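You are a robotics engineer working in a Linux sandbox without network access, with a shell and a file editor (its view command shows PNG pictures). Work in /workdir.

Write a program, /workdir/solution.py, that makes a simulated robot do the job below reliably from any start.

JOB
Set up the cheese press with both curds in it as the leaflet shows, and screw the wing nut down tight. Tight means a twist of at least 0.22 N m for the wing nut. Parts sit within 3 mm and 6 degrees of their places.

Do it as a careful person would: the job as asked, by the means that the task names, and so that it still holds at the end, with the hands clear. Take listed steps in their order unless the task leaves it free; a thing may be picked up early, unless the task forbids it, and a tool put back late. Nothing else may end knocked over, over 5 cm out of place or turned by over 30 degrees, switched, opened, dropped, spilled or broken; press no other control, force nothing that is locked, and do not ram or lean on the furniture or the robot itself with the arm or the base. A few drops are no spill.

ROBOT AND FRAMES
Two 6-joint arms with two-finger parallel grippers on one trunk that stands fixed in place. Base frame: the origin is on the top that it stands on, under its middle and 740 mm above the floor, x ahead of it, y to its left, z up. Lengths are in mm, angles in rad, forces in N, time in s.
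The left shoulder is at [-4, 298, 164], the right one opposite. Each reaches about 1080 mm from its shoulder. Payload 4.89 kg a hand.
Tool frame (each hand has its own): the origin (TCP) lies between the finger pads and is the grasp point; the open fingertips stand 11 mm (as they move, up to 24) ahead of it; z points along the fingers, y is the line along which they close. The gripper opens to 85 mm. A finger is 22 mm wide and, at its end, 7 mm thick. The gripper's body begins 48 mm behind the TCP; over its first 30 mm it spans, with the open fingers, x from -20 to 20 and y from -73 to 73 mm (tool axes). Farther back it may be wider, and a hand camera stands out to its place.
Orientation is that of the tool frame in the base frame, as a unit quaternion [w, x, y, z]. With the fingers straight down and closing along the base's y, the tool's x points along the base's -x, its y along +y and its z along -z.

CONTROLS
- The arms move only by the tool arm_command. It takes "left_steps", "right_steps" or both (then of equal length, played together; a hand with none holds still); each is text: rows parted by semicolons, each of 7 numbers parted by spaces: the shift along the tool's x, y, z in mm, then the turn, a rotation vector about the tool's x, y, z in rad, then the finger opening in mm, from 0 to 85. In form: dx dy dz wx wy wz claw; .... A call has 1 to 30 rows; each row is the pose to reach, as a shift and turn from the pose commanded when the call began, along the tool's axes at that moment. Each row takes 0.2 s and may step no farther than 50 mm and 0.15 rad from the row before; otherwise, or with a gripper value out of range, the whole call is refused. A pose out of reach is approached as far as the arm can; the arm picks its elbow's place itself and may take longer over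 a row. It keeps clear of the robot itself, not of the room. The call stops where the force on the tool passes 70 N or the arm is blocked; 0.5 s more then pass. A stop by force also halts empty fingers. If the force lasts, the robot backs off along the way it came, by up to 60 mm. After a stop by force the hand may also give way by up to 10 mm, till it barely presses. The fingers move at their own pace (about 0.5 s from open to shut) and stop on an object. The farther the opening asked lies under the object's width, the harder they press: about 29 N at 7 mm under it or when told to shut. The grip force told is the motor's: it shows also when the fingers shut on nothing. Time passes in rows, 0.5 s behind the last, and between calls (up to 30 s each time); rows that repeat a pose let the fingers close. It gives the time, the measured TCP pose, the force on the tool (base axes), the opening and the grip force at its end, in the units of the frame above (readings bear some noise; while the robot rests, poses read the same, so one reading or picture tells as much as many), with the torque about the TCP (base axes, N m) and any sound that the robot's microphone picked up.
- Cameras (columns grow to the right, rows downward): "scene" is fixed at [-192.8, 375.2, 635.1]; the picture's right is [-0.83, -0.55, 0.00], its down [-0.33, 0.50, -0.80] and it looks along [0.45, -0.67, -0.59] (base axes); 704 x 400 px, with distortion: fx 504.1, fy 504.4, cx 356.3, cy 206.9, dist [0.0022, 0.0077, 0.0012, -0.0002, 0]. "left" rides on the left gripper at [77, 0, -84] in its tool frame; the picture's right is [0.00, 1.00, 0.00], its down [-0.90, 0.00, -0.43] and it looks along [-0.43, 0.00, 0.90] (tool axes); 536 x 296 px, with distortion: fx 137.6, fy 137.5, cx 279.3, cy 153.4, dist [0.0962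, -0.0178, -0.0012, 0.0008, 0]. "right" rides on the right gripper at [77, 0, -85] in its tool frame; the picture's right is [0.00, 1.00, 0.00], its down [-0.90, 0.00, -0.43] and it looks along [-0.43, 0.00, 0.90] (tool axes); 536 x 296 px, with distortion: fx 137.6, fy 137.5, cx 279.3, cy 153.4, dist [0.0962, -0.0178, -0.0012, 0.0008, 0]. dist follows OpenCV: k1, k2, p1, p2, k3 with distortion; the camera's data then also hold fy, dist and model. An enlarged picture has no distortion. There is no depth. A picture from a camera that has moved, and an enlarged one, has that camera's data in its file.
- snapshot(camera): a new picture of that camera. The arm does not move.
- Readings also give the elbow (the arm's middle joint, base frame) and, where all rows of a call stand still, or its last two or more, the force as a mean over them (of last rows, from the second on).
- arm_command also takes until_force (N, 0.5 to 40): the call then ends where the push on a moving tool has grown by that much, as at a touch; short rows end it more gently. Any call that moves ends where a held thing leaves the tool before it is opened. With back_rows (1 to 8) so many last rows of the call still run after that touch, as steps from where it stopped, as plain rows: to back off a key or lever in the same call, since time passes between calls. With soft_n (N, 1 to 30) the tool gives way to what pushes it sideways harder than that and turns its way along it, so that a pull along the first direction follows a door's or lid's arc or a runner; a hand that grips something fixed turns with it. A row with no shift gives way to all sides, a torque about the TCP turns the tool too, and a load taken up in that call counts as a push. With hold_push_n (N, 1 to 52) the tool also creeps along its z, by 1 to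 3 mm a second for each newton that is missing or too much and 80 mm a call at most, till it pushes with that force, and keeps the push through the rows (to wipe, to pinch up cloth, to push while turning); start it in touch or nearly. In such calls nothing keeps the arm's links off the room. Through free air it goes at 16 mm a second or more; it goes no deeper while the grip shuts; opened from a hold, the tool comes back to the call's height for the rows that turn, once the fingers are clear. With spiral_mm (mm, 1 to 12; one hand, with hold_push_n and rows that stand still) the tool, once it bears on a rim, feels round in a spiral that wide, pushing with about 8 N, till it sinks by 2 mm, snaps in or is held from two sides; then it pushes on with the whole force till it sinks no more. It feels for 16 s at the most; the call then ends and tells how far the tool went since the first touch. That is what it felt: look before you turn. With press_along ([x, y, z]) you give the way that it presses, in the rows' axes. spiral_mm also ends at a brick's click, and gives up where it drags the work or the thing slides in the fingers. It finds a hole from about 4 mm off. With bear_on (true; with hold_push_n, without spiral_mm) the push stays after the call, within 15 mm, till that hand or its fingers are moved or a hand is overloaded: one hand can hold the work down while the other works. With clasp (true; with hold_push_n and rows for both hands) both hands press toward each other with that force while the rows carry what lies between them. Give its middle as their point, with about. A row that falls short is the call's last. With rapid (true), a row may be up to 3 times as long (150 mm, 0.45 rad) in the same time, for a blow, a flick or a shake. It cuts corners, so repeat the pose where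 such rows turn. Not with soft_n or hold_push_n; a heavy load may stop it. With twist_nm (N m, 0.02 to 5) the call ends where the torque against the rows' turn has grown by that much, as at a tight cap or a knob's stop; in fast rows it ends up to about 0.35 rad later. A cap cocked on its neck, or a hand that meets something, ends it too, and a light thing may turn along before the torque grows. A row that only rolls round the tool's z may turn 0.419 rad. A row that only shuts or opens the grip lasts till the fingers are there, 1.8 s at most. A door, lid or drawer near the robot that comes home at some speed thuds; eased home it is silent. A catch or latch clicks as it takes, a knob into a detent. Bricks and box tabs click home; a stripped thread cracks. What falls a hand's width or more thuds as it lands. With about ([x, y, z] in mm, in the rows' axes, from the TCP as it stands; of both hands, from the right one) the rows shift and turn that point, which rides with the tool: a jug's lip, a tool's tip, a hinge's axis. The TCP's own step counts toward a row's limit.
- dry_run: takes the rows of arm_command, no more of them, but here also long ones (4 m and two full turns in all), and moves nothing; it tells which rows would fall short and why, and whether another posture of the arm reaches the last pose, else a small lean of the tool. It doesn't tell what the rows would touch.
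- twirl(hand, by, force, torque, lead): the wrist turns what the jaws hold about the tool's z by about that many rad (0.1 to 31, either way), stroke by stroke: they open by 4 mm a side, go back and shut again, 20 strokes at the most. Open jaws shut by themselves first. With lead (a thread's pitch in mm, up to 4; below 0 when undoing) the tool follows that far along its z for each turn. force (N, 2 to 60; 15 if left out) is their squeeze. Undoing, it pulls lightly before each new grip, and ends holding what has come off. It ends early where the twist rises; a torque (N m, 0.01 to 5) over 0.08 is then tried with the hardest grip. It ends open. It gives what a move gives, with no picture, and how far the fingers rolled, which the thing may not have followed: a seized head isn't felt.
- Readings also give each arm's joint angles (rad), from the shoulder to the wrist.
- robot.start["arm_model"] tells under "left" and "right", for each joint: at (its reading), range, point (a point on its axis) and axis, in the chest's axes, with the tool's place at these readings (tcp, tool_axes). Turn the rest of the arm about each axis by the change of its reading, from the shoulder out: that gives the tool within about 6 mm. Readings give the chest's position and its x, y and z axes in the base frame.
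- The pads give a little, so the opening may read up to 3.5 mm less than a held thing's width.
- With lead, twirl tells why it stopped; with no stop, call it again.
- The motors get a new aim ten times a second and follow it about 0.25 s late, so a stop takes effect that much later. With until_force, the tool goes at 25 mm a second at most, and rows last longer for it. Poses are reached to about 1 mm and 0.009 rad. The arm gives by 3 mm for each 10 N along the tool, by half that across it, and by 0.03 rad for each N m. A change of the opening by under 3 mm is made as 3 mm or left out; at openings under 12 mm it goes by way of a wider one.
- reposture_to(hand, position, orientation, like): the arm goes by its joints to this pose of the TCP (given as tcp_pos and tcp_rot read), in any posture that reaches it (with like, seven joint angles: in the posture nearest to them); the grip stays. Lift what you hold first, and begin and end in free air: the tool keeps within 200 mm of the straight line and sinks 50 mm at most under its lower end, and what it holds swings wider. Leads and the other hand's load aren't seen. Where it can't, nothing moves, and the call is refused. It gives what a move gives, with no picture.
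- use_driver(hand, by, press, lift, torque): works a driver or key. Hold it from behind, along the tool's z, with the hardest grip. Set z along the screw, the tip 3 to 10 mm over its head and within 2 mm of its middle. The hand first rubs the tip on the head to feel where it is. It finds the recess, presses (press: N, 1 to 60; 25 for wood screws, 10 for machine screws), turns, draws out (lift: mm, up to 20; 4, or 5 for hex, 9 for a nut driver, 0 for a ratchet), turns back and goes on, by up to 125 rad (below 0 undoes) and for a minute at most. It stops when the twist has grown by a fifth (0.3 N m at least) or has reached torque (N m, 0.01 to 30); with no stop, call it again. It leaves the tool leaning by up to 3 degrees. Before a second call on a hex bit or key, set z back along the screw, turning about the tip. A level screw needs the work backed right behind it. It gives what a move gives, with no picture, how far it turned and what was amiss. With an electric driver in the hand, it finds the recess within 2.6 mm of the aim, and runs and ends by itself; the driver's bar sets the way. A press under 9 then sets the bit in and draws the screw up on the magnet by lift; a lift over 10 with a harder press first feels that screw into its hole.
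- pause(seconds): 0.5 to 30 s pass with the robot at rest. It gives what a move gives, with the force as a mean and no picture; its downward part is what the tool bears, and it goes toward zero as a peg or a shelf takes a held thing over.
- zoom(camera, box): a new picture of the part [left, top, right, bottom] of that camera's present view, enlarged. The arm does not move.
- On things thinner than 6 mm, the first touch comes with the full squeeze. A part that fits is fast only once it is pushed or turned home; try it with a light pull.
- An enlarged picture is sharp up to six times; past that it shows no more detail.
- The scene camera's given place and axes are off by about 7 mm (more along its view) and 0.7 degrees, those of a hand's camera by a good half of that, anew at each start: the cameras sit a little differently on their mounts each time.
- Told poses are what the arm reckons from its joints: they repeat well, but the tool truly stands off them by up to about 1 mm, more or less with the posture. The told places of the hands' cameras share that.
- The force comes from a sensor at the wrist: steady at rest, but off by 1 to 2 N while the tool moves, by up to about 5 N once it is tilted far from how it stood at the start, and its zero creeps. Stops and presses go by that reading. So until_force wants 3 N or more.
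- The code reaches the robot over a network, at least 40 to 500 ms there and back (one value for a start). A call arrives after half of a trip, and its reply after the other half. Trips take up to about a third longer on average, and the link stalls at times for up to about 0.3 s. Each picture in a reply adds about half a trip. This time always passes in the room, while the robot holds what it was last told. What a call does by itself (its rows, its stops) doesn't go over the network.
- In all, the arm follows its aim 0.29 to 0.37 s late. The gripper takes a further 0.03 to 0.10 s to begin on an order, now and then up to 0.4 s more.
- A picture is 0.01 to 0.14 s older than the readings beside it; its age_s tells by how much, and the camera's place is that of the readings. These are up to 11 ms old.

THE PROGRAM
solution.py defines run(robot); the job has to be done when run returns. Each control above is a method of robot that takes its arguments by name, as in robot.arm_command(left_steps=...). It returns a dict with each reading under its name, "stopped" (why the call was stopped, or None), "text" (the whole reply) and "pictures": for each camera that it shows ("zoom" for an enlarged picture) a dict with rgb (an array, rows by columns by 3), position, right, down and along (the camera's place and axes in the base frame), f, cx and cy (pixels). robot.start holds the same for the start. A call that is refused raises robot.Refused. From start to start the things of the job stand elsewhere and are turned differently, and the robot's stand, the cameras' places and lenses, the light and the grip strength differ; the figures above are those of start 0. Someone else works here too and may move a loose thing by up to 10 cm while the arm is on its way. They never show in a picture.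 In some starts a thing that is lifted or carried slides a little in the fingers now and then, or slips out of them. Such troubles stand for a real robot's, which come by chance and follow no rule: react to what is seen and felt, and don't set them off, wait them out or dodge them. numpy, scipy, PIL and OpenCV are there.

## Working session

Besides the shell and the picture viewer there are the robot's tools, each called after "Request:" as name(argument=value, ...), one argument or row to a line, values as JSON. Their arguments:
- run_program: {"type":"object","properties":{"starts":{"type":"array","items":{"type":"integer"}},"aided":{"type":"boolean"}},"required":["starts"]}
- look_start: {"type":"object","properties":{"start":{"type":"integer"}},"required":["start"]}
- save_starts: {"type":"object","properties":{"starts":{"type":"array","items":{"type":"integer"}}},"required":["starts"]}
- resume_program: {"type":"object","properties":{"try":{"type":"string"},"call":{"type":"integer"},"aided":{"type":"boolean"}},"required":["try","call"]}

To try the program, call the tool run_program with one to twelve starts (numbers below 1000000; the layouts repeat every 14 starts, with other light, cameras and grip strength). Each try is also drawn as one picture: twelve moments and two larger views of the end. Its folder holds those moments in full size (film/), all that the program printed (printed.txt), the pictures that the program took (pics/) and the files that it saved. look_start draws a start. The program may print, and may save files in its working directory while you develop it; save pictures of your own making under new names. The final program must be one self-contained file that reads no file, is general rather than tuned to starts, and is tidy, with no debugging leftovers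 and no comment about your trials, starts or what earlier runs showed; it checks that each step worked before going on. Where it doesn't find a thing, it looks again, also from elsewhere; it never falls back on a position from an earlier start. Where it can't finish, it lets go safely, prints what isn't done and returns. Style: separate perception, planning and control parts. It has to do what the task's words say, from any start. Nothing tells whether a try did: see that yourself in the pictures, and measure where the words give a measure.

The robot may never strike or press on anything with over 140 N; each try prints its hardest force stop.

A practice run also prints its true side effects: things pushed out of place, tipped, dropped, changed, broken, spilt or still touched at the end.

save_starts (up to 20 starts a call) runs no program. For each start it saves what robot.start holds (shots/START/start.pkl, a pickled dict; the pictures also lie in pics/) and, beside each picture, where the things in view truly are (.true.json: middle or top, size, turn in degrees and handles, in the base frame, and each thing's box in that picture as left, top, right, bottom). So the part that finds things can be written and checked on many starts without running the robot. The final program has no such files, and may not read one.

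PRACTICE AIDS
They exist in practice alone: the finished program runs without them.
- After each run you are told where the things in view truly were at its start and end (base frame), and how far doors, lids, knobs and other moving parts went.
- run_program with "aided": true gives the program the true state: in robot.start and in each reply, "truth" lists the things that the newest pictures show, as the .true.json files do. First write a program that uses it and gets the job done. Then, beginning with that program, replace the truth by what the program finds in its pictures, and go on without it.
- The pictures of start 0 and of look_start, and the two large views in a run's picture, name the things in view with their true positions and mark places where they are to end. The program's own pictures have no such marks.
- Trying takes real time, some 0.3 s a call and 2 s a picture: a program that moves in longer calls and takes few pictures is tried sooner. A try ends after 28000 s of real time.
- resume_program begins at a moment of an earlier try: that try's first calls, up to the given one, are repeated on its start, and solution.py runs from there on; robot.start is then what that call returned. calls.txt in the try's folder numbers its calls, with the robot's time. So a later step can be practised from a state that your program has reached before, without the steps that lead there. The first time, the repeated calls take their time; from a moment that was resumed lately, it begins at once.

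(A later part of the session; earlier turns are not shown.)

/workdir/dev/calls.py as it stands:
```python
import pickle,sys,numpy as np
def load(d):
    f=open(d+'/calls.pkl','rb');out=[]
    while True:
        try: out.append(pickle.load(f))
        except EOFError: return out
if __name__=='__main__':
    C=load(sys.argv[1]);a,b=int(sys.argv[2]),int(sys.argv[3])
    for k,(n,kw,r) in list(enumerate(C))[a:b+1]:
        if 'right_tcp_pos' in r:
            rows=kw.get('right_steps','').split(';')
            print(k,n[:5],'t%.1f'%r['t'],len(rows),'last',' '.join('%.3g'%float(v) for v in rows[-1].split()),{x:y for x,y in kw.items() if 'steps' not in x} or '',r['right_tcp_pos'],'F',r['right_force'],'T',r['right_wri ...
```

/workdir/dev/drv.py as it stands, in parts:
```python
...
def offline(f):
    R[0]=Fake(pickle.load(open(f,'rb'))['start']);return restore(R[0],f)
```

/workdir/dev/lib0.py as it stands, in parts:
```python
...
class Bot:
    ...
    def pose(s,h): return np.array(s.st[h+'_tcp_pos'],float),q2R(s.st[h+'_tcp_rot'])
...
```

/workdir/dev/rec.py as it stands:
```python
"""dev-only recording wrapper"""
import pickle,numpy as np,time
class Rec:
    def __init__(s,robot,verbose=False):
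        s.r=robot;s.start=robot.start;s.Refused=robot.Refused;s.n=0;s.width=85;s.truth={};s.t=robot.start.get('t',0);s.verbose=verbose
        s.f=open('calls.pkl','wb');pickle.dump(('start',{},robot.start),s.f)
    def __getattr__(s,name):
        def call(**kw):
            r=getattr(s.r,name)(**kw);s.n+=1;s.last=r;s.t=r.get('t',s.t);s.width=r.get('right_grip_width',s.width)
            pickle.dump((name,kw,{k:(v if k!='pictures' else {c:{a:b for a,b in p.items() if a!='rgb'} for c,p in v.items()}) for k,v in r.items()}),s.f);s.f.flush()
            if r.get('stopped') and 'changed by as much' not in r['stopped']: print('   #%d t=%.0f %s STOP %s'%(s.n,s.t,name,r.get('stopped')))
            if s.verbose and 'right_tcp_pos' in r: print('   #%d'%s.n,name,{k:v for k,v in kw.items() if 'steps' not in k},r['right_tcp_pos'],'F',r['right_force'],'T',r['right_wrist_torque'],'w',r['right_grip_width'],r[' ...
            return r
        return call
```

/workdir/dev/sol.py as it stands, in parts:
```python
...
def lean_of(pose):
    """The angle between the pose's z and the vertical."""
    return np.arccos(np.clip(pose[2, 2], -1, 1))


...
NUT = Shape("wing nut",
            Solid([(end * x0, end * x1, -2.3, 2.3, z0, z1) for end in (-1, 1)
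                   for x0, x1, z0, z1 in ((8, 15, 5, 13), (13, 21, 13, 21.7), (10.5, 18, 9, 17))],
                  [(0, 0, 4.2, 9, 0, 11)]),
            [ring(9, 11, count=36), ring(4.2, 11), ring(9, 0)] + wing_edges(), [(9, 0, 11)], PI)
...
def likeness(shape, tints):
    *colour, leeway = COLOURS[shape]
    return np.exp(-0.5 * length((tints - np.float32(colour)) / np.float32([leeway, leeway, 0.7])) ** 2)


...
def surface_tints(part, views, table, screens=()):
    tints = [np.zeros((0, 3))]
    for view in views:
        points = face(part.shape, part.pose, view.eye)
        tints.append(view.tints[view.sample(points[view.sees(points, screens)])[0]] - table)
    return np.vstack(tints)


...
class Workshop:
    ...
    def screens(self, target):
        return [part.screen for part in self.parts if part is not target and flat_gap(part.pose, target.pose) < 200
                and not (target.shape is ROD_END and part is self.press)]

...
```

View /workdir/dev/a.png

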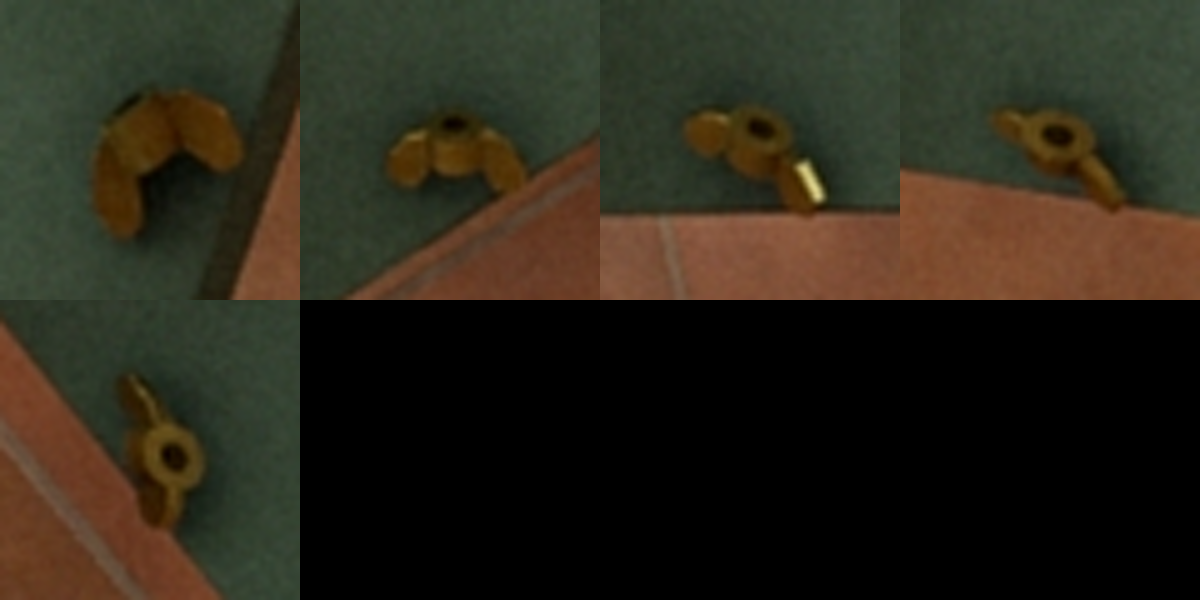

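```bash
cd /workdir/dev; cat > h2.py <<'E'
from drv import *
for d in sorted(glob.glob('../runs/02[68]*')+glob.glob('../runs/031*')):
    fs=sorted(glob.glob(d+'/state_*_stock.pkl'))
    for f in fs[:1]+[x for x in fs[1:] if 'start72' in x]:
        try: w=offline(f)
        except Exception as e: continue
        for p in w.loose:
            if p.shape is NUT:
                t=surface_tints(p,w.overview,w.table,w.screens(p));print(f[8:-10],round(np.degrees(lean_of(p.pose))),'roll %.0f'%np.degrees(np.arcsin(p.pose[2,0])),np.median(t,0),'%.2f'%np.median(likeness(NUT,t)),end=' || ' if len(f)%1==0 and np.random.rand()<0 else '\n')
E
python3 h2.py | awk 'NR%2{printf "%s   ||  ",$0;next}1'; cd ../runs; sed -n 90,96p 031_start82/log.txt | cut -c1-200; grep -B5 "#12[3-5]\] trouble" 031_start79/log.txt | cut -c1-200;  grep -B4 -A8 "#7[6-8]\] trouble" 031_start78/log.txt | cut -c1-200; grep -B8 -A22 "#62[4-6]\] trouble" 031_start81/log.txt | cut -c1-170
```

```text
026_start42/state_031 0 roll 0 [ 0.25 -0.5  -0.45] 0.70   ||  026_start45/state_031 0 roll 0 [ 0.3  -0.51 -0.47] 0.71
026_start46/state_031 0 roll 0 [ 0.28 -0.69 -0.69] 0.58   ||  026_start47/state_031 0 roll 0 [ 0.37 -0.83 -0.91] 0.61
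026_start48/state_031 0 roll 0 [ 0.35 -0.74 -0.91] 0.61   ||  026_start49/state_031 0 roll 0 [ 0.37 -0.64 -0.7 ] 0.80
026_start50/state_031 0 roll 0 [ 0.36 -0.85 -1.04] 0.48   ||  026_start52/state_031 0 roll 0 [ 0.34 -0.78 -0.92] 0.62
026_start53/state_031 0 roll 0 [ 0.31 -0.5  -0.42] 0.72   ||  026_start54/state_031 0 roll 0 [ 0.35 -0.77 -0.91] 0.61
026_start55/state_031 0 roll 0 [ 0.34 -0.51 -0.68] 0.76   ||  026_start57/state_031 0 roll 0 [ 0.35 -0.74 -0.74] 0.67
028_start58/state_031 0 roll 0 [ 0.31 -0.48 -0.35] 0.67   ||  028_start59/state_031 0 roll 0 [ 0.29 -0.4  -0.4 ] 0.64
028_start60/state_031 0 roll 0 [ 0.28 -0.57 -0.46] 0.66   ||  028_start61/state_031 0 roll 0 [ 0.35 -0.86 -1.03] 0.50
028_start62/state_031 0 roll 0 [ 0.35 -0.76 -0.86] 0.64   ||  028_start63/state_031 0 roll 0 [ 0.35 -0.61 -0.74] 0.79
028_start64/state_031 0 roll 0 [ 0.42 -0.82 -1.07] 0.49   ||  028_start65/state_031 0 roll 0 [ 0.34 -0.51 -0.51] 0.71
028_start66/state_031 0 roll 0 [ 0.34 -0.7  -0.86] 0.64   ||  028_start67/state_031 0 roll 0 [ 0.31 -0.55 -0.47] 0.72
028_start68/state_031 0 roll 0 [ 0.36 -0.81 -0.83] 0.61   ||  028_start70/state_031 0 roll 0 [ 0.3  -0.52 -0.39] 0.71
031_start71/state_031 0 roll 0 [ 0.34 -0.69 -0.73] 0.69   ||  031_start72/state_031 0 roll 0 [ 0.3  -0.5  -0.48] 0.72
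031_start72/state_194 0 roll 0 [ 0.31 -0.49 -0.47] 0.74   ||  031_start72/state_409 116 roll -0 [ 0.46 -0.74 -0.38] 0.61
031_start72/state_447 92 roll 19 [ 0.46 -0.7  -0.33] 0.60   ||  031_start72/state_485 93 roll 19 [ 0.46 -0.71 -0.37] 0.62
031_start72/state_523 92 roll 19 [ 0.46 -0.72 -0.38] 0.61   ||  031_start72/state_561 93 roll 19 [ 0.47 -0.73 -0.4 ] 0.61
031_start73/state_031 0 roll 0 [ 0.3  -0.48 -0.44] 0.70   ||  031_start74/state_031 0 roll 0 [ 0.3  -0.69 -0.63] 0.66
031_start75/state_031 0 roll 0 [ 0.37 -0.9  -0.99] 0.51   ||  031_start76/state_031 0 roll 0 [ 0.34 -0.77 -0.88] 0.62
031_start77/state_031 0 roll 0 [ 0.37 -0.56 -0.6 ] 0.81   ||  031_start78/state_031 0 roll 0 [ 0.38 -0.84 -1.02] 0.48
031_start79/state_031 0 roll 0 [ 0.34 -0.43 -0.43] 0.70   ||  031_start80/state_031 0 roll 0 [ 0.37 -0.74 -0.81] 0.64
031_start81/state_031 0 roll 0 [ 0.31 -0.53 -0.37] 0.68   ||  031_start82/state_031 0 roll 0 [ 0.4  -0.83 -0.85] 0.63
[#166] built curd
   t=383 real=803
[#166] grasp curd Hold(width=55, opening=76, point=(0, 0, 35), bite=5, cost=0.0, heading=0.0) 0.00 0.29 True
[#170] refit curd 2 [-0.36 -0.51 -0.18] 0.00 0.00 0.37
[#175] held [ 0.1  -0.12  0.14] [ 0.01 -0.1  -0.  ] 0.08
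[#175] no grip [0.04 0.9  0.05] 50.40 0.00
[#177] trouble
[#119] confirm [-0.19 -0.49 -0.22] True
[#119] built cheese mould
   t=310 real=662
[#119] grasp curd Hold(width=55, opening=76, point=(0, 0, 35), bite=5, cost=0.0, heading=0.0) 0.00 0.26 True
[#123] refit curd 2 [ 0.9  -0.58  0.07] 0.00 0.00 0.01
[#123] trouble
   t=176 real=476
[#70] grasp cheese mould Hold(width=65, opening=85.0, point=(0, 0, 52), bite=10, cost=0.0, heading=0.0) 0.00 0.24 True
[#74] refit cheese mould 2 [-0.13 -0.25 -0.26] 0.00 0.00 0.37
[#76] no grip [0.01 0.63 7.16] 85.20 0.10
[#78] trouble
   t=195 real=502
[#108] find press 0.44@[402, -209, 90] 0.44@[402, -209, 90] 0.19@[398, -169, 90] 0.18@[405, -232, 90]
[#108] find slate 0.58@[404, -21, 4] 0.28@[371, -20, 4]
[#108] find peg block 0.62@[414, -364, 5]
[#108] find cheese mould 0.76@[103, 34, 31] 0.75@[195, 54, 31] 0.28@[106, 36, 32] 0.26@[196, 55, 32]
[#108] find curd 0.71@[363, 96, 22] 0.69@[275, 106, 22] 0.29@[361, 91, 30] 0.26@[272, 102, 30]
[#108] find follower 0.53@[260, -352, 27] 0.50@[169, -304, 27] 0.29@[164, -312, 19] 0.21@[160, -300, 19]
[#108] find crossbar 0.71@[393, -448, 8]
[#612] step 173.48 0.33 2.28 190.10 [ 0.8 -2.9 14. ] 17.20 (90.0, -87.0) (177.0, 177.0)
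[#613] step 174.63 0.36 1.99 190.10 [ 1.3 -2.8 12.5] 17.20 (90.0, -87.0) (177.0, 177.0)
[#614] step 175.77 0.42 1.93 190.10 [ 1.6 -3.2 11.9] 17.20 (90.0, -87.0) (177.0, 176.0)
[#615] step 176.92 0.45 1.96 190.10 [ 1.2 -3.2 12.4] 17.20 (90.0, -87.0) (177.0, 175.0)
[#616] step 178.07 0.45 1.92 190.10 [ 1.8 -3.5 12.2] 17.20 (90.0, -87.0) (177.0, 174.0)
[#617] step 179.21 0.46 1.90 190.10 [ 1.7 -2.8 12.5] 17.20 (90.0, -87.0) (177.0, 173.0)
[#620] refit wing nut 1 [-0.29 -0.15 -0.15] 29.12 0.00 0.65
[#623] regrip failed 28.00 28.10
[#624] trouble
   t=1280 real=2738
[#654] find press 0.44@[409, -183, 90] 0.43@[409, -183, 90] 0.22@[407, -152, 90] 0.17@[411, -211, 90]
[#654] find slate 0.66@[397, -6, 4]
[#654] find peg block 0.61@[442, -347, 5]
[#654] stock [('press base', [409.0, -183.0, 90.0], 0), ('whey pan', [408.0, -182.0, 32.0], 0), ('cheese mould', [406.0, -131.0, 58.0], 0), ('cheese mould', [411.0, -237.
   t=1329 real=2801
[#659] refit wing nut 2 [ 2.65 -0.95  1.26] 0.98 0.00 0.65
[#662] stroke 180.00 0.00 0.10 193.20 [ 0.8 -1.4  0.2] 18.00 (90.0, -87.0) (177.0, 174.0)
[#663] step 2.29 0.06 0.00 193.20 [ 0.6  0.  -0.4] 18.00 (90.0, -87.0) (177.0, 174.0)
[#664] step 4.58 0.06 0.00 193.20 [ 1.1  0.7 -0.2] 18.00 (90.0, -87.0) (177.0, 174.0)
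[#665] step 6.88 0.07 0.00 193.20 [0.9 0.8 0. ] 18.00 (90.0, -87.0) (177.0, 174.0)
[#666] step 9.17 0.03 0.00 193.20 [ 1.3  0.7 -0.2] 17.50 (90.0, -87.0) (177.0, 174.0)
[#667] step 11.46 0.00 0.00 193.20 [1.1 0.4 0.2] 17.50 (90.0, -87.0) (177.0, 174.0)
[#668] step 13.75 0.03 0.00 193.10 [ 1.   0.5 -0.3] 17.50 (90.0, -87.0) (177.0, 174.0)
[#669] step 16.04 0.01 0.00 193.10 [ 0.8  0.  -0.4] 17.20 (90.0, -87.0) (177.0, 174.0)
[#670] step 18.33 -0.03 0.00 193.10 [ 1.2  1.  -0.3] 17.20 (90.0, -87.0) (177.0, 174.0)
[#671] step 20.63 0.01 0.00 193.10 [ 1.6 -0.2  0. ] 16.80 (90.0, -87.0) (177.0, 174.0)
[#672] step 22.92 0.09 0.00 193.10 [ 0.7  0.1 -0.1] 16.50 (90.0, -87.0) (177.0, 174.0)
[#673] step 25.21 0.19 0.00 193.10 [ 0.6  0.2 -0.3] 16.80 (90.0, -87.0) (177.0, 174.0)
[#674] step 27.50 0.25 0.00 193.10 [ 1.  -0.1 -0.5] 17.20 (90.0, -87.0) (177.0, 174.0)
[#675] step 29.79 0.35 1.20 193.10 [ 0.3 -0.4  2.5] 17.20 (90.0, -87.0) (177.0, 173.0)
[#676] step 30.94 0.36 2.40 193.10 [-0.7 -0.3  4.7] 17.20 (90.0, -87.0) (177.0, 172.0)
```

```bash
cd /workdir/dev; python3 calls.py ../runs/031_start81 616 625 | cut -c1-260; grep "refit wing nut 1" ../runs/031_start81/log.txt | tail -5; cp ../runs/031_start81/v620_refit_nut.jpg a.jpg
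```

```text
616 arm_c t1264.2 2 last 0.00171 0.001 -0.041 0 0 0.02 10  [410.2, -183.9, 190.1] F [1.8, -3.5, 12.2] T [0.11, 0.16, 0.48] w 17.2 22.8 
617 arm_c t1265.3 2 last 0.00171 0.001 -0.011 0 0 0.02 10  [410.2, -184.0, 190.1] F [1.7, -2.8, 12.5] T [-0.14, 0.07, 0.49] w 17.2 22.8 
618 arm_c t1266.6 2 last -0.00435 -0.00236 -1.91 0 -0 -0.05 10  [410.2, -183.8, 190.2] F [2.5, -1.2, 6.7] T [-0.17, -0.01, 0.13] w 17.2 23.0 
619 arm_c t1268.5 2 last 0 0 0 0 0 -0 60  [409.6, -183.8, 190.3] F [0.9, 0.8, -0.8] T [-0.12, 0.13, 0.03] w 60.0 0.1 
621 arm_c t1274.4 24 last 0.0985 -0.163 0.146 -0 -0 -3.02 60  [409.5, -183.5, 186.9] F [1.2, 1.2, -0.5] T [-0.17, 0.17, 0.0] w 60.0 0.0 
622 arm_c t1276.6 7 last -0.015 0.0332 0.028 0 0 -0.579 60  [409.5, -183.6, 186.8] F [1.0, 0.6, -0.5] T [-0.09, 0.15, 0.0] w 60.0 0.0 
623 arm_c t1277.9 2 last 0 0 0 0 0 0 10  [409.6, -183.0, 187.0] F [1.8, 2.8, -0.8] T [0.03, 0.19, 0.05] w 28.0 28.1 
624 arm_c t1279.5 2 last 0 0 0 0 0 0 60  [409.2, -183.9, 186.9] F [1.0, 0.6, -0.6] T [-0.08, 0.15, 0.0] w 59.5 0.0 
625 arm_c t1281.6 7 last -0.0734 0.0293 -25 0 0 0 60  [408.9, -183.6, 212.0] F [1.2, 0.0, -0.7] T [0.0, 0.19, 0.01] w 60.0 0.0 
[#531] refit wing nut 1 [-0.25 -0.05 -0.04] 0.48 0.00 0.65
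[#537] refit wing nut 1 [-0.1  -0.    0.04] 0.15 0.00 0.66
[#542] refit wing nut 1 [ 0.04  0.18 -0.11] 1.12 0.00 0.68
[#548] refit wing nut 1 [ 0.07  0.09 -0.02] 21.52 0.00 0.66
[#620] refit wing nut 1 [-0.29 -0.15 -0.15] 29.12 0.00 0.65
```

View /workdir/dev/a.jpg

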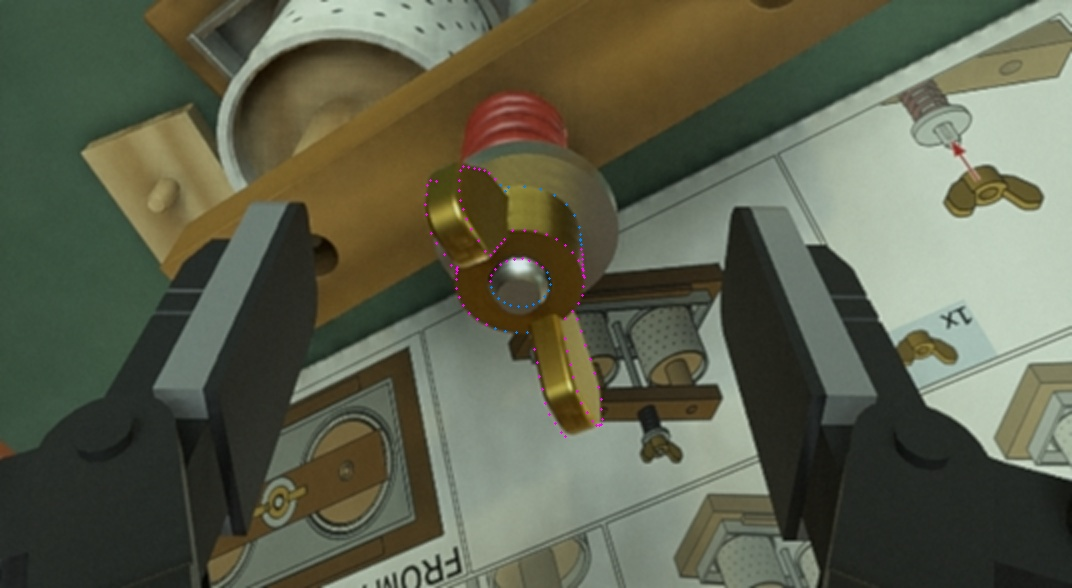

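```bash
cd /workdir/dev; cat calls.py; python3 calls.py ../runs/031_start81 533 600 | cut -c1-200 | awk 'NR<24 || NR%3==0'; grep -n "stroke" ../runs/031_start81/log.txt | cut -c1-120
```

```text
import pickle,sys,numpy as np
def load(d):
    f=open(d+'/calls.pkl','rb');out=[]
    while True:
        try: out.append(pickle.load(f))
        except EOFError: return out
if __name__=='__main__':
    C=load(sys.argv[1]);a,b=int(sys.argv[2]),int(sys.argv[3])
    for k,(n,kw,r) in list(enumerate(C))[a:b+1]:
        if 'right_tcp_pos' in r:
            rows=kw.get('right_steps','').split(';')
            print(k,n[:5],'t%.1f'%r['t'],len(rows),'last',' '.join('%.3g'%float(v) for v in rows[-1].split()),{x:y for x,y in kw.items() if 'steps' not in x} or '',r['right_tcp_pos'],'F',r['right_force'],'T',r['right_wrist_torque'],'w',r['right_grip_width'],r['right_grip_force'],(r['stopped'] or '')[:int(sys.argv[4]) if len(sys.argv)>4 else 18])
533 arm_c t1131.9 3 last -0.00048 0.00295 0.00136 -0 -0 -0.063 60  [410.5, -184.2, 194.7] F [1.1, 0.5, -0.1] T [-0.08, 0.16, 0.01] w 60.5 0.1 
534 arm_c t1133.5 2 last 0 0 0 0 0 0 10  [410.7, -184.0, 194.7] F [2.2, 1.5, 0.2] T [-0.05, 0.05, 0.01] w 18.0 22.2 
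535 arm_c t1141.2 25 last -0.138 0.133 0.625 3e-05 -2e-05 3.14 10 {'twist_nm': 0.1} [410.3, -184.3, 194.2] F [3.6, -1.2, -0.2] T [-0.07, 0.07, 0.05] w 18.0 22.6 
536 arm_c t1142.8 2 last 0 0 0 -0 -0 -0 60  [409.8, -184.3, 193.9] F [1.4, -0.5, -0.2] T [0.07, 0.2, 0.02] w 60.5 0.0 
538 arm_c t1149.5 28 last -0.0195 -0.0202 -0.0382 2e-05 -1e-05 3.14 60  [410.0, -184.2, 194.2] F [1.2, -0.1, -0.2] T [0.01, 0.18, 0.02] w 60.5 0.1 
539 arm_c t1151.0 2 last 0 0 0 0 0 0 10  [410.4, -183.7, 194.4] F [3.5, 1.3, 0.4] T [-0.01, 0.16, 0.01] w 18.0 20.1 
540 arm_c t1159.2 25 last -0.0554 -0.00371 0.625 3e-05 -2e-05 3.14 10 {'twist_nm': 0.1} [410.7, -184.5, 194.1] F [3.7, -2.4, 0.1] T [0.03, -0.03, 0.05] w 18.0 20.4 
541 arm_c t1160.5 2 last 0 0 0 -0 0 -0 60  [409.7, -183.7, 193.8] F [0.4, 0.4, -0.7] T [-0.05, 0.08, 0.01] w 60.5 0.2 
543 arm_c t1166.7 25 last 0.104 0.126 0.121 -2e-05 1e-05 -3.1 60  [409.9, -183.6, 193.6] F [1.1, 0.0, -0.4] T [0.0, 0.18, 0.02] w 60.5 0.0 
544 arm_c t1168.1 3 last -0.00222 -0.00247 0.00248 -0 -0 -0.0632 60  [409.9, -183.6, 193.6] F [1.0, 0.4, -0.1] T [-0.06, 0.15, 0.02] w 60.5 0.0 
545 arm_c t1169.7 2 last 0 0 0 0 0 0 10  [410.1, -183.4, 193.5] F [2.9, 1.6, 0.1] T [0.0, 0.09, 0.02] w 18.0 18.7 
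546 arm_c t1177.4 25 last 0.117 0.0364 0.625 8e-05 -0 3.14 10 {'twist_nm': 0.1} [410.2, -183.7, 193.1] F [0.8, 0.4, -0.8] T [-0.04, 0.11, 0.08] w 16.8 22.9 
547 arm_c t1179.0 2 last 0 0 0 -0 -0 -0 60  [410.3, -183.7, 193.1] F [0.8, 0.4, -0.6] T [-0.07, 0.12, 0.02] w 60.0 0.1 
549 arm_c t1185.2 25 last 0.0891 0.111 0.0588 -4e-05 0 -3.08 60  [410.5, -183.6, 192.8] F [0.6, 0.4, -0.2] T [-0.06, 0.1, 0.01] w 60.0 0.0 
550 arm_c t1187.1 6 last -0.0137 -0.015 0.0084 0 -0 -0.44 60  [410.5, -183.6, 192.8] F [1.2, 0.3, 0.1] T [-0.05, 0.2, 0.03] w 60.0 0.1 
551 arm_c t1188.7 2 last 0 0 0 0 0 0 10  [410.2, -183.9, 192.9] F [0.9, 0.0, 0.0] T [-0.04, 0.22, 0.0] w 18.0 18.8 
552 arm_c t1191.1 25 last -0.0987 0.172 0.625 0 0 3.14 10 {'twist_nm': 0.1} [410.5, -183.7, 192.8] F [0.7, 0.1, 0.1] T [-0.01, 0.09, -0.07] w 16.8 22.4 stopped in row 7 (
553 arm_c t1192.2 2 last 0.0474 0.38 0.2 -0.00027 0.00282 0.04 10  [410.5, -183.7, 192.8] F [1.3, 0.2, -0.4] T [-0.03, 0.2, 0.1] w 16.8 21.6 
554 arm_c t1193.4 2 last 0.00339 0.00204 0.00796 0 0 0.04 10  [410.5, -183.7, 192.8] F [1.0, 0.0, -0.5] T [-0.02, 0.17, 0.09] w 16.5 22.1 
555 arm_c t1194.5 2 last 0.00339 0.00204 0.00796 0 0 0.04 10  [410.5, -183.7, 192.8] F [0.9, 0.3, 0.1] T [-0.07, 0.16, 0.11] w 16.5 22.4 
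556 arm_c t1195.6 2 last 0.00339 0.00204 0.00796 0 0 0.04 10  [410.6, -183.7, 192.8] F [1.3, 0.5, -0.3] T [-0.07, 0.2, 0.11] w 16.5 21.8 
557 arm_c t1196.7 2 last 0.00339 0.00204 0.00796 0 0 0.04 10  [410.6, -183.7, 192.7] F [1.1, 0.1, -0.5] T [-0.03, 0.17, 0.12] w 16.5 22.2 
558 arm_c t1197.9 2 last 0.00339 0.00204 0.00796 0 0 0.04 10  [410.6, -183.7, 192.7] F [0.9, 0.2, -0.5] T [-0.04, 0.11, 0.12] w 16.5 22.7 
559 arm_c t1199.0 2 last 0.00339 0.00204 0.00796 0 0 0.04 10  [410.7, -183.7, 192.7] F [1.2, -0.3, -0.1] T [0.04, 0.19, 0.13] w 16.8 22.2 
562 arm_c t1202.5 2 last 0.00339 0.00204 0.00796 0 0 0.04 10  [410.7, -183.7, 192.7] F [0.6, -0.1, -0.2] T [0.0, 0.08, 0.14] w 16.8 21.7 
565 arm_c t1205.9 2 last 0.00339 0.00204 0.00796 0 0 0.04 10  [410.7, -183.6, 192.7] F [1.3, 0.0, 0.3] T [0.0, 0.09, 0.14] w 16.8 21.7 
568 arm_c t1209.3 2 last 0.00339 0.00204 0.00796 0 0 0.04 10  [410.5, -183.6, 192.7] F [3.9, -1.1, 0.0] T [-0.1, 0.13, 0.16] w 16.8 21.7 
571 arm_c t1212.7 2 last 0.00339 0.00204 0.00796 0 0 0.04 10  [410.7, -183.6, 192.6] F [1.5, 0.2, -0.2] T [-0.03, 0.11, 0.16] w 16.8 21.7 
574 arm_c t1216.1 2 last 0.00339 0.00204 0.00796 0 0 0.04 10  [410.5, -183.5, 192.8] F [3.9, -1.9, -0.8] T [0.06, 0.12, 0.16] w 16.8 21.6 
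577 arm_c t1219.6 2 last 0.00339 0.00204 0.00796 -0 -0 0.04 10  [410.6, -183.5, 192.8] F [3.6, -0.6, -0.4] T [-0.14, 0.11, 0.19] w 16.8 22.1 
580 arm_c t1223.0 2 last 0.00339 0.00204 0.00796 -0 -0 0.04 10  [410.6, -183.5, 192.7] F [3.7, -1.3, -0.4] T [-0.05, 0.12, 0.19] w 16.8 22.1 
583 arm_c t1226.5 2 last 0.00339 0.00204 0.00796 -0 -0 0.04 10  [410.6, -183.6, 192.7] F [3.8, -1.7, -0.7] T [-0.01, 0.08, 0.17] w 16.8 22.2 
586 arm_c t1229.9 2 last 0.00339 0.00204 0.00796 -0 -0 0.04 10  [410.5, -183.6, 192.7] F [4.1, -1.4, -0.9] T [-0.02, 0.13, 0.21] w 16.8 21.9 
589 arm_c t1233.3 2 last 0.00339 0.00204 0.00796 0 0 0.04 10  [410.5, -183.7, 192.7] F [3.7, -1.3, 0.0] T [-0.01, 0.05, 0.23] w 16.8 22.2 
592 arm_c t1236.7 2 last 0.00339 0.00204 0.00796 0 0 0.04 10  [410.5, -183.8, 192.6] F [3.5, -0.8, -0.6] T [-0.14, 0.08, 0.26] w 16.8 22.4 
595 arm_c t1240.2 2 last 0.00339 0.00204 1.12 0 0 0.04 10  [410.7, -183.8, 192.5] F [2.7, -2.1, 6.7] T [-0.1, 0.09, 0.23] w 16.8 22.9 
598 arm_c t1243.6 2 last 0.00339 0.00204 0.353 0 0 0.04 10  [410.6, -183.9, 192.4] F [1.8, -2.2, 11.4] T [-0.17, 0.11, 0.27] w 17.2 23.1 
245:[#482] stroke 180.00 180.00 0.03 199.70 [ 3.5 -0.9 -0.6] 18.00 (90.0, -86.0) (184.0, 117.0)
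247:[#488] stroke 180.00 180.00 0.03 198.90 [ 3.8 -0.9  0.3] 18.00 (90.0, -86.0) (184.0, -62.0)
249:[#494] stroke 180.00 180.00 0.02 198.80 [ 1.9 -4.4  0.3] 18.00 (90.0, -86.0) (183.0, 118.0)
251:[#500] stroke 180.00 180.00 0.00 197.70 [ 3.7 -1.7 -1.1] 18.00 (90.0, -86.0) (182.0, -61.0)
253:[#506] stroke 180.00 180.00 0.02 197.00 [ 3.9 -1.1 -0.3] 18.00 (90.0, -86.0) (182.0, 119.0)
255:[#511] stroke 180.00 180.00 0.02 197.00 [ 3.5 -1.2 -0.1] 18.00 (90.0, -86.0) (181.0, -61.0)
257:[#517] stroke 180.00 180.00 0.04 196.20 [ 3.2  0.1 -0.3] 18.00 (90.0, -86.0) (181.0, 120.0)
259:[#523] stroke 180.00 180.00 0.04 195.30 [ 1.4 -3.6  0.4] 18.00 (90.0, -87.0) (180.0, -59.0)
261:[#529] stroke 180.00 180.00 0.04 194.60 [ 3.5 -1.2  0.2] 18.00 (90.0, -87.0) (179.0, 121.0)
263:[#535] stroke 180.00 180.00 0.04 194.20 [ 3.6 -1.2 -0.2] 18.00 (90.0, -87.0) (179.0, -59.0)
265:[#540] stroke 180.00 180.00 0.04 194.10 [ 3.7 -2.4  0.1] 18.00 (90.0, -87.0) (178.0, 122.0)
267:[#546] stroke 180.00 180.00 0.06 193.10 [ 0.8  0.4 -0.8] 16.80 (90.0, -87.0) (177.0, -36.0)
269:[#552] stroke 180.00 40.56 0.06 192.80 [0.7 0.1 0.1] 16.80 (90.0, -87.0) (177.0, -54.0)
345:[#662] stroke 180.00 0.00 0.10 193.20 [ 0.8 -1.4  0.2] 18.00 (90.0, -87.0) (177.0, 174.0)
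```

```bash
cd /workdir/dev; python3 calls.py ../runs/031_start81 590 617 | cut -c1-170; python3 - <<'E'
from calls import *
import glob
for d in sorted(glob.glob('../runs/031*')):
    C=load(d);z=[(k,r['right_tcp_pos'][2],r['right_force'][2],r['right_wrist_torque'][2]) for k,(n,kw,r) in enumerate(C) if n=='arm_command' and kw.get('right_steps','').count(';')==1 and abs(float(kw['right_steps'].split()[5])-.03)<.011 and abs(r['right_grip_width']-17.5)<1.5]
    if z: print(d[-2:],len(z),[(a,b,c) for a,b,c,_ in z[-25::3]],z[-1],[C[z[-1][0]+j][2].get('right_tcp_pos',[0]*3)[2] for j in (1,2,3)], C[z[-1][0]+3][1].get('right_steps','').split(';')[-1].split()[2:3])
E
```

```text
590 arm_c t1234.4 2 last 0.00339 0.00204 0.00796 0 0 0.04 10  [410.8, -183.7, 192.6] F [2.4, -0.4, 0.0] T [-0.09, 0.17, 0.23] w 16.8 22.4 
591 arm_c t1235.6 2 last 0.00339 0.00204 0.00796 0 0 0.04 10  [410.5, -183.8, 192.6] F [3.9, -1.3, -0.5] T [-0.04, 0.15, 0.23] w 16.8 22.4 
592 arm_c t1236.7 2 last 0.00339 0.00204 0.00796 0 0 0.04 10  [410.5, -183.8, 192.6] F [3.5, -0.8, -0.6] T [-0.14, 0.08, 0.26] w 16.8 22.4 
593 arm_c t1237.8 2 last 0.00339 0.00204 1.21 0 0 0.04 10  [410.7, -183.8, 192.6] F [1.6, -0.2, 1.6] T [-0.09, 0.11, 0.23] w 16.8 22.5 
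594 arm_c t1239.0 2 last 0.00339 0.00204 1.21 0 0 0.04 10  [410.6, -183.8, 192.6] F [3.7, -1.3, 4.7] T [-0.11, 0.15, 0.24] w 16.8 22.5 
595 arm_c t1240.2 2 last 0.00339 0.00204 1.12 0 0 0.04 10  [410.7, -183.8, 192.5] F [2.7, -2.1, 6.7] T [-0.1, 0.09, 0.23] w 16.8 22.9 
596 arm_c t1241.4 2 last 0.00339 0.00204 0.818 0 0 0.04 10  [410.6, -183.8, 192.5] F [2.5, -2.2, 9.5] T [-0.08, 0.17, 0.25] w 17.2 22.7 
597 arm_c t1242.5 2 last 0.00339 0.00204 0.398 0 0 0.04 10  [410.5, -183.9, 192.4] F [2.6, -2.0, 9.8] T [-0.11, 0.19, 0.25] w 17.2 22.6 
598 arm_c t1243.6 2 last 0.00339 0.00204 0.353 0 0 0.04 10  [410.6, -183.9, 192.4] F [1.8, -2.2, 11.4] T [-0.17, 0.11, 0.27] w 17.2 23.1 
599 arm_c t1244.8 2 last 0.00339 0.00204 0.113 0 0 0.04 10  [410.5, -183.9, 192.4] F [1.0, -2.7, 12.3] T [-0.06, 0.02, 0.26] w 17.2 23.1 
600 arm_c t1245.9 2 last 0.554 -0.0107 5.3 0.00047 0.00798 0.0602 10  [410.6, -184.0, 190.2] F [-0.7, -3.1, 19.8] T [-0.04, 0.21, 0.12] w 16.8 22.8 
601 arm_c t1247.0 2 last 0.00339 0.00204 -1.15 0 0 0.04 10  [410.6, -184.1, 190.2] F [0.2, -3.3, 17.1] T [-0.11, 0.11, 0.14] w 16.8 22.7 
602 arm_c t1248.2 2 last 0.00339 0.00204 -0.742 0 0 0.04 10  [410.6, -184.1, 190.2] F [0.9, -3.1, 17.4] T [-0.09, 0.28, 0.15] w 16.8 22.5 
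603 arm_c t1249.3 2 last 0.00339 0.00204 -0.787 0 0 0.04 10  [410.5, -184.3, 190.2] F [0.2, -3.9, 14.5] T [-0.08, 0.1, 0.35] w 16.8 23.6 
604 arm_c t1250.5 2 last 0.00339 0.00204 -0.352 0 0 0.04 10  [410.4, -184.2, 190.2] F [2.1, -2.1, 12.3] T [-0.14, 0.24, 0.34] w 17.2 23.5 
605 arm_c t1251.6 2 last 0.00339 0.00204 -0.022 0 0 0.04 10  [410.4, -184.2, 190.2] F [1.7, -2.5, 12.5] T [-0.2, 0.13, 0.35] w 17.2 23.5 
606 arm_c t1252.7 2 last 0.00339 0.00204 -0.052 0 0 0.04 10  [410.4, -184.1, 190.2] F [1.2, -2.9, 11.5] T [-0.07, 0.05, 0.36] w 17.2 23.3 
607 arm_c t1253.9 2 last 0.00339 0.00204 0.098 0 0 0.04 10  [410.4, -184.0, 190.2] F [1.0, -3.3, 12.5] T [0.11, 0.08, 0.33] w 17.2 22.7 
608 arm_c t1255.0 2 last 0.00339 0.00204 -0.052 0 0 0.04 10  [410.3, -184.1, 190.2] F [2.0, -2.6, 11.7] T [-0.1, 0.21, 0.43] w 17.2 23.2 
609 arm_c t1256.2 2 last 0.00171 0.001 0.064 0 0 0.02 10  [410.3, -184.0, 190.2] F [1.5, -3.2, 11.7] T [0.06, 0.0, 0.41] w 17.2 23.1 
610 arm_c t1257.3 2 last 0.00171 0.001 0.064 0 0 0.02 10  [410.3, -184.1, 190.2] F [1.3, -2.8, 11.6] T [-0.07, 0.04, 0.15] w 17.2 23.0 
611 arm_c t1258.4 2 last 0.00171 0.001 0.079 0 0 0.02 10  [410.3, -184.0, 190.1] F [1.5, -2.3, 11.6] T [-0.18, 0.08, 0.14] w 17.2 22.9 
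612 arm_c t1259.6 2 last 0.00171 0.001 0.079 0 0 0.02 10  [410.3, -184.0, 190.1] F [0.8, -2.9, 14.0] T [-0.13, 0.05, 0.36] w 17.2 22.4 
613 arm_c t1260.8 2 last 0.00171 0.001 -0.281 0 0 0.02 10  [410.2, -183.9, 190.1] F [1.3, -2.8, 12.5] T [0.0, 0.1, 0.39] w 17.2 23.3 
614 arm_c t1261.9 2 last 0.00171 0.001 -0.056 0 0 0.02 10  [410.2, -183.9, 190.1] F [1.6, -3.2, 11.9] T [0.09, 0.14, 0.45] w 17.2 22.9 
615 arm_c t1263.0 2 last 0.00171 0.001 0.034 0 0 0.02 10  [410.2, -184.0, 190.1] F [1.2, -3.2, 12.4] T [-0.09, 0.0, 0.48] w 17.2 23.0 
616 arm_c t1264.2 2 last 0.00171 0.001 -0.041 0 0 0.02 10  [410.2, -183.9, 190.1] F [1.8, -3.5, 12.2] T [0.11, 0.16, 0.48] w 17.2 22.8 
617 arm_c t1265.3 2 last 0.00171 0.001 -0.011 0 0 0.02 10  [410.2, -184.0, 190.1] F [1.7, -2.8, 12.5] T [-0.14, 0.07, 0.49] w 17.2 22.8 
71 110 [(541, 190.7, 14.2), (544, 190.8, 14.9), (547, 190.8, 11.9), (550, 190.8, 11.3), (553, 190.8, 11.8), (556, 190.8, 12.2), (559, 190.7, 15.0), (562, 190.7, 12.0), (565, 190.7, 12.3)] (565, 190.7, 12.3, 0.5) [190.7, 190.8, 227.4] ['-39.99942']
73 94 [(525, 192.5, 12.9), (528, 192.5, 12.0), (531, 192.4, 12.6), (534, 192.4, 13.4), (537, 192.4, 13.5), (540, 192.3, 12.8), (543, 192.3, 13.0), (546, 192.3, 12.4), (549, 192.2, 12.8)] (549, 192.2, 12.8, 0.39) [192.2, 192.0, 228.0] ['-39.99998']
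74 106 [(559, 190.3, 9.9), (562, 190.2, 13.1), (565, 190.1, 9.9), (568, 190.1, 13.4), (571, 190.1, 13.2), (574, 190.1, 11.4), (577, 190.1, 10.8), (580, 190.1, 10.9), (583, 190.1, 12.9)] (583, 190.1, 12.9, 0.52) [190.1, 190.2, 227.4] ['-39.99992']
75 79 [(536, 193.0, 0.7), (539, 193.2, -0.3), (542, 193.5, 0.3), (545, 193.8, -0.1), (548, 193.9, 2.3), (551, 193.8, 9.4), (554, 193.6, 13.1), (557, 193.4, 12.5), (561, 190.5, 17.4)] (561, 190.5, 17.4, 0.73) [190.6, 190.6, 227.6] ['-39.99980']
76 94 [(537, 190.2, 13.0), (540, 190.3, 12.6), (543, 190.3, 12.8), (546, 190.3, 10.1), (549, 190.2, 13.0), (552, 190.2, 13.4), (555, 190.2, 12.7), (558, 190.2, 12.5), (561, 190.2, 13.0)] (561, 190.2, 13.0, 0.49) [190.2, 190.1, 228.3] ['-39.99982']
79 83 [(828, 192.8, 0.4), (831, 192.7, 8.1), (834, 192.6, 10.0), (838, 190.4, 18.6), (847, 190.5, 8.3), (850, 190.3, 11.1), (853, 190.3, 13.6), (856, 190.4, 11.3), (859, 190.3, 13.0)] (859, 190.3, 13.0, 0.49) [190.4, 190.3, 227.2] ['-39.99982']
81 90 [(664, 193.2, -0.2), (667, 193.2, 0.2), (670, 193.1, -0.3), (673, 193.1, -0.3), (676, 193.1, 4.7), (679, 193.1, 9.9), (682, 193.1, 13.2), (685, 193.0, 12.6), (688, 192.8, 12.4)] (688, 192.8, 12.4, 0.71) [192.9, 193.3, 233.4] ['-40.00000']
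```

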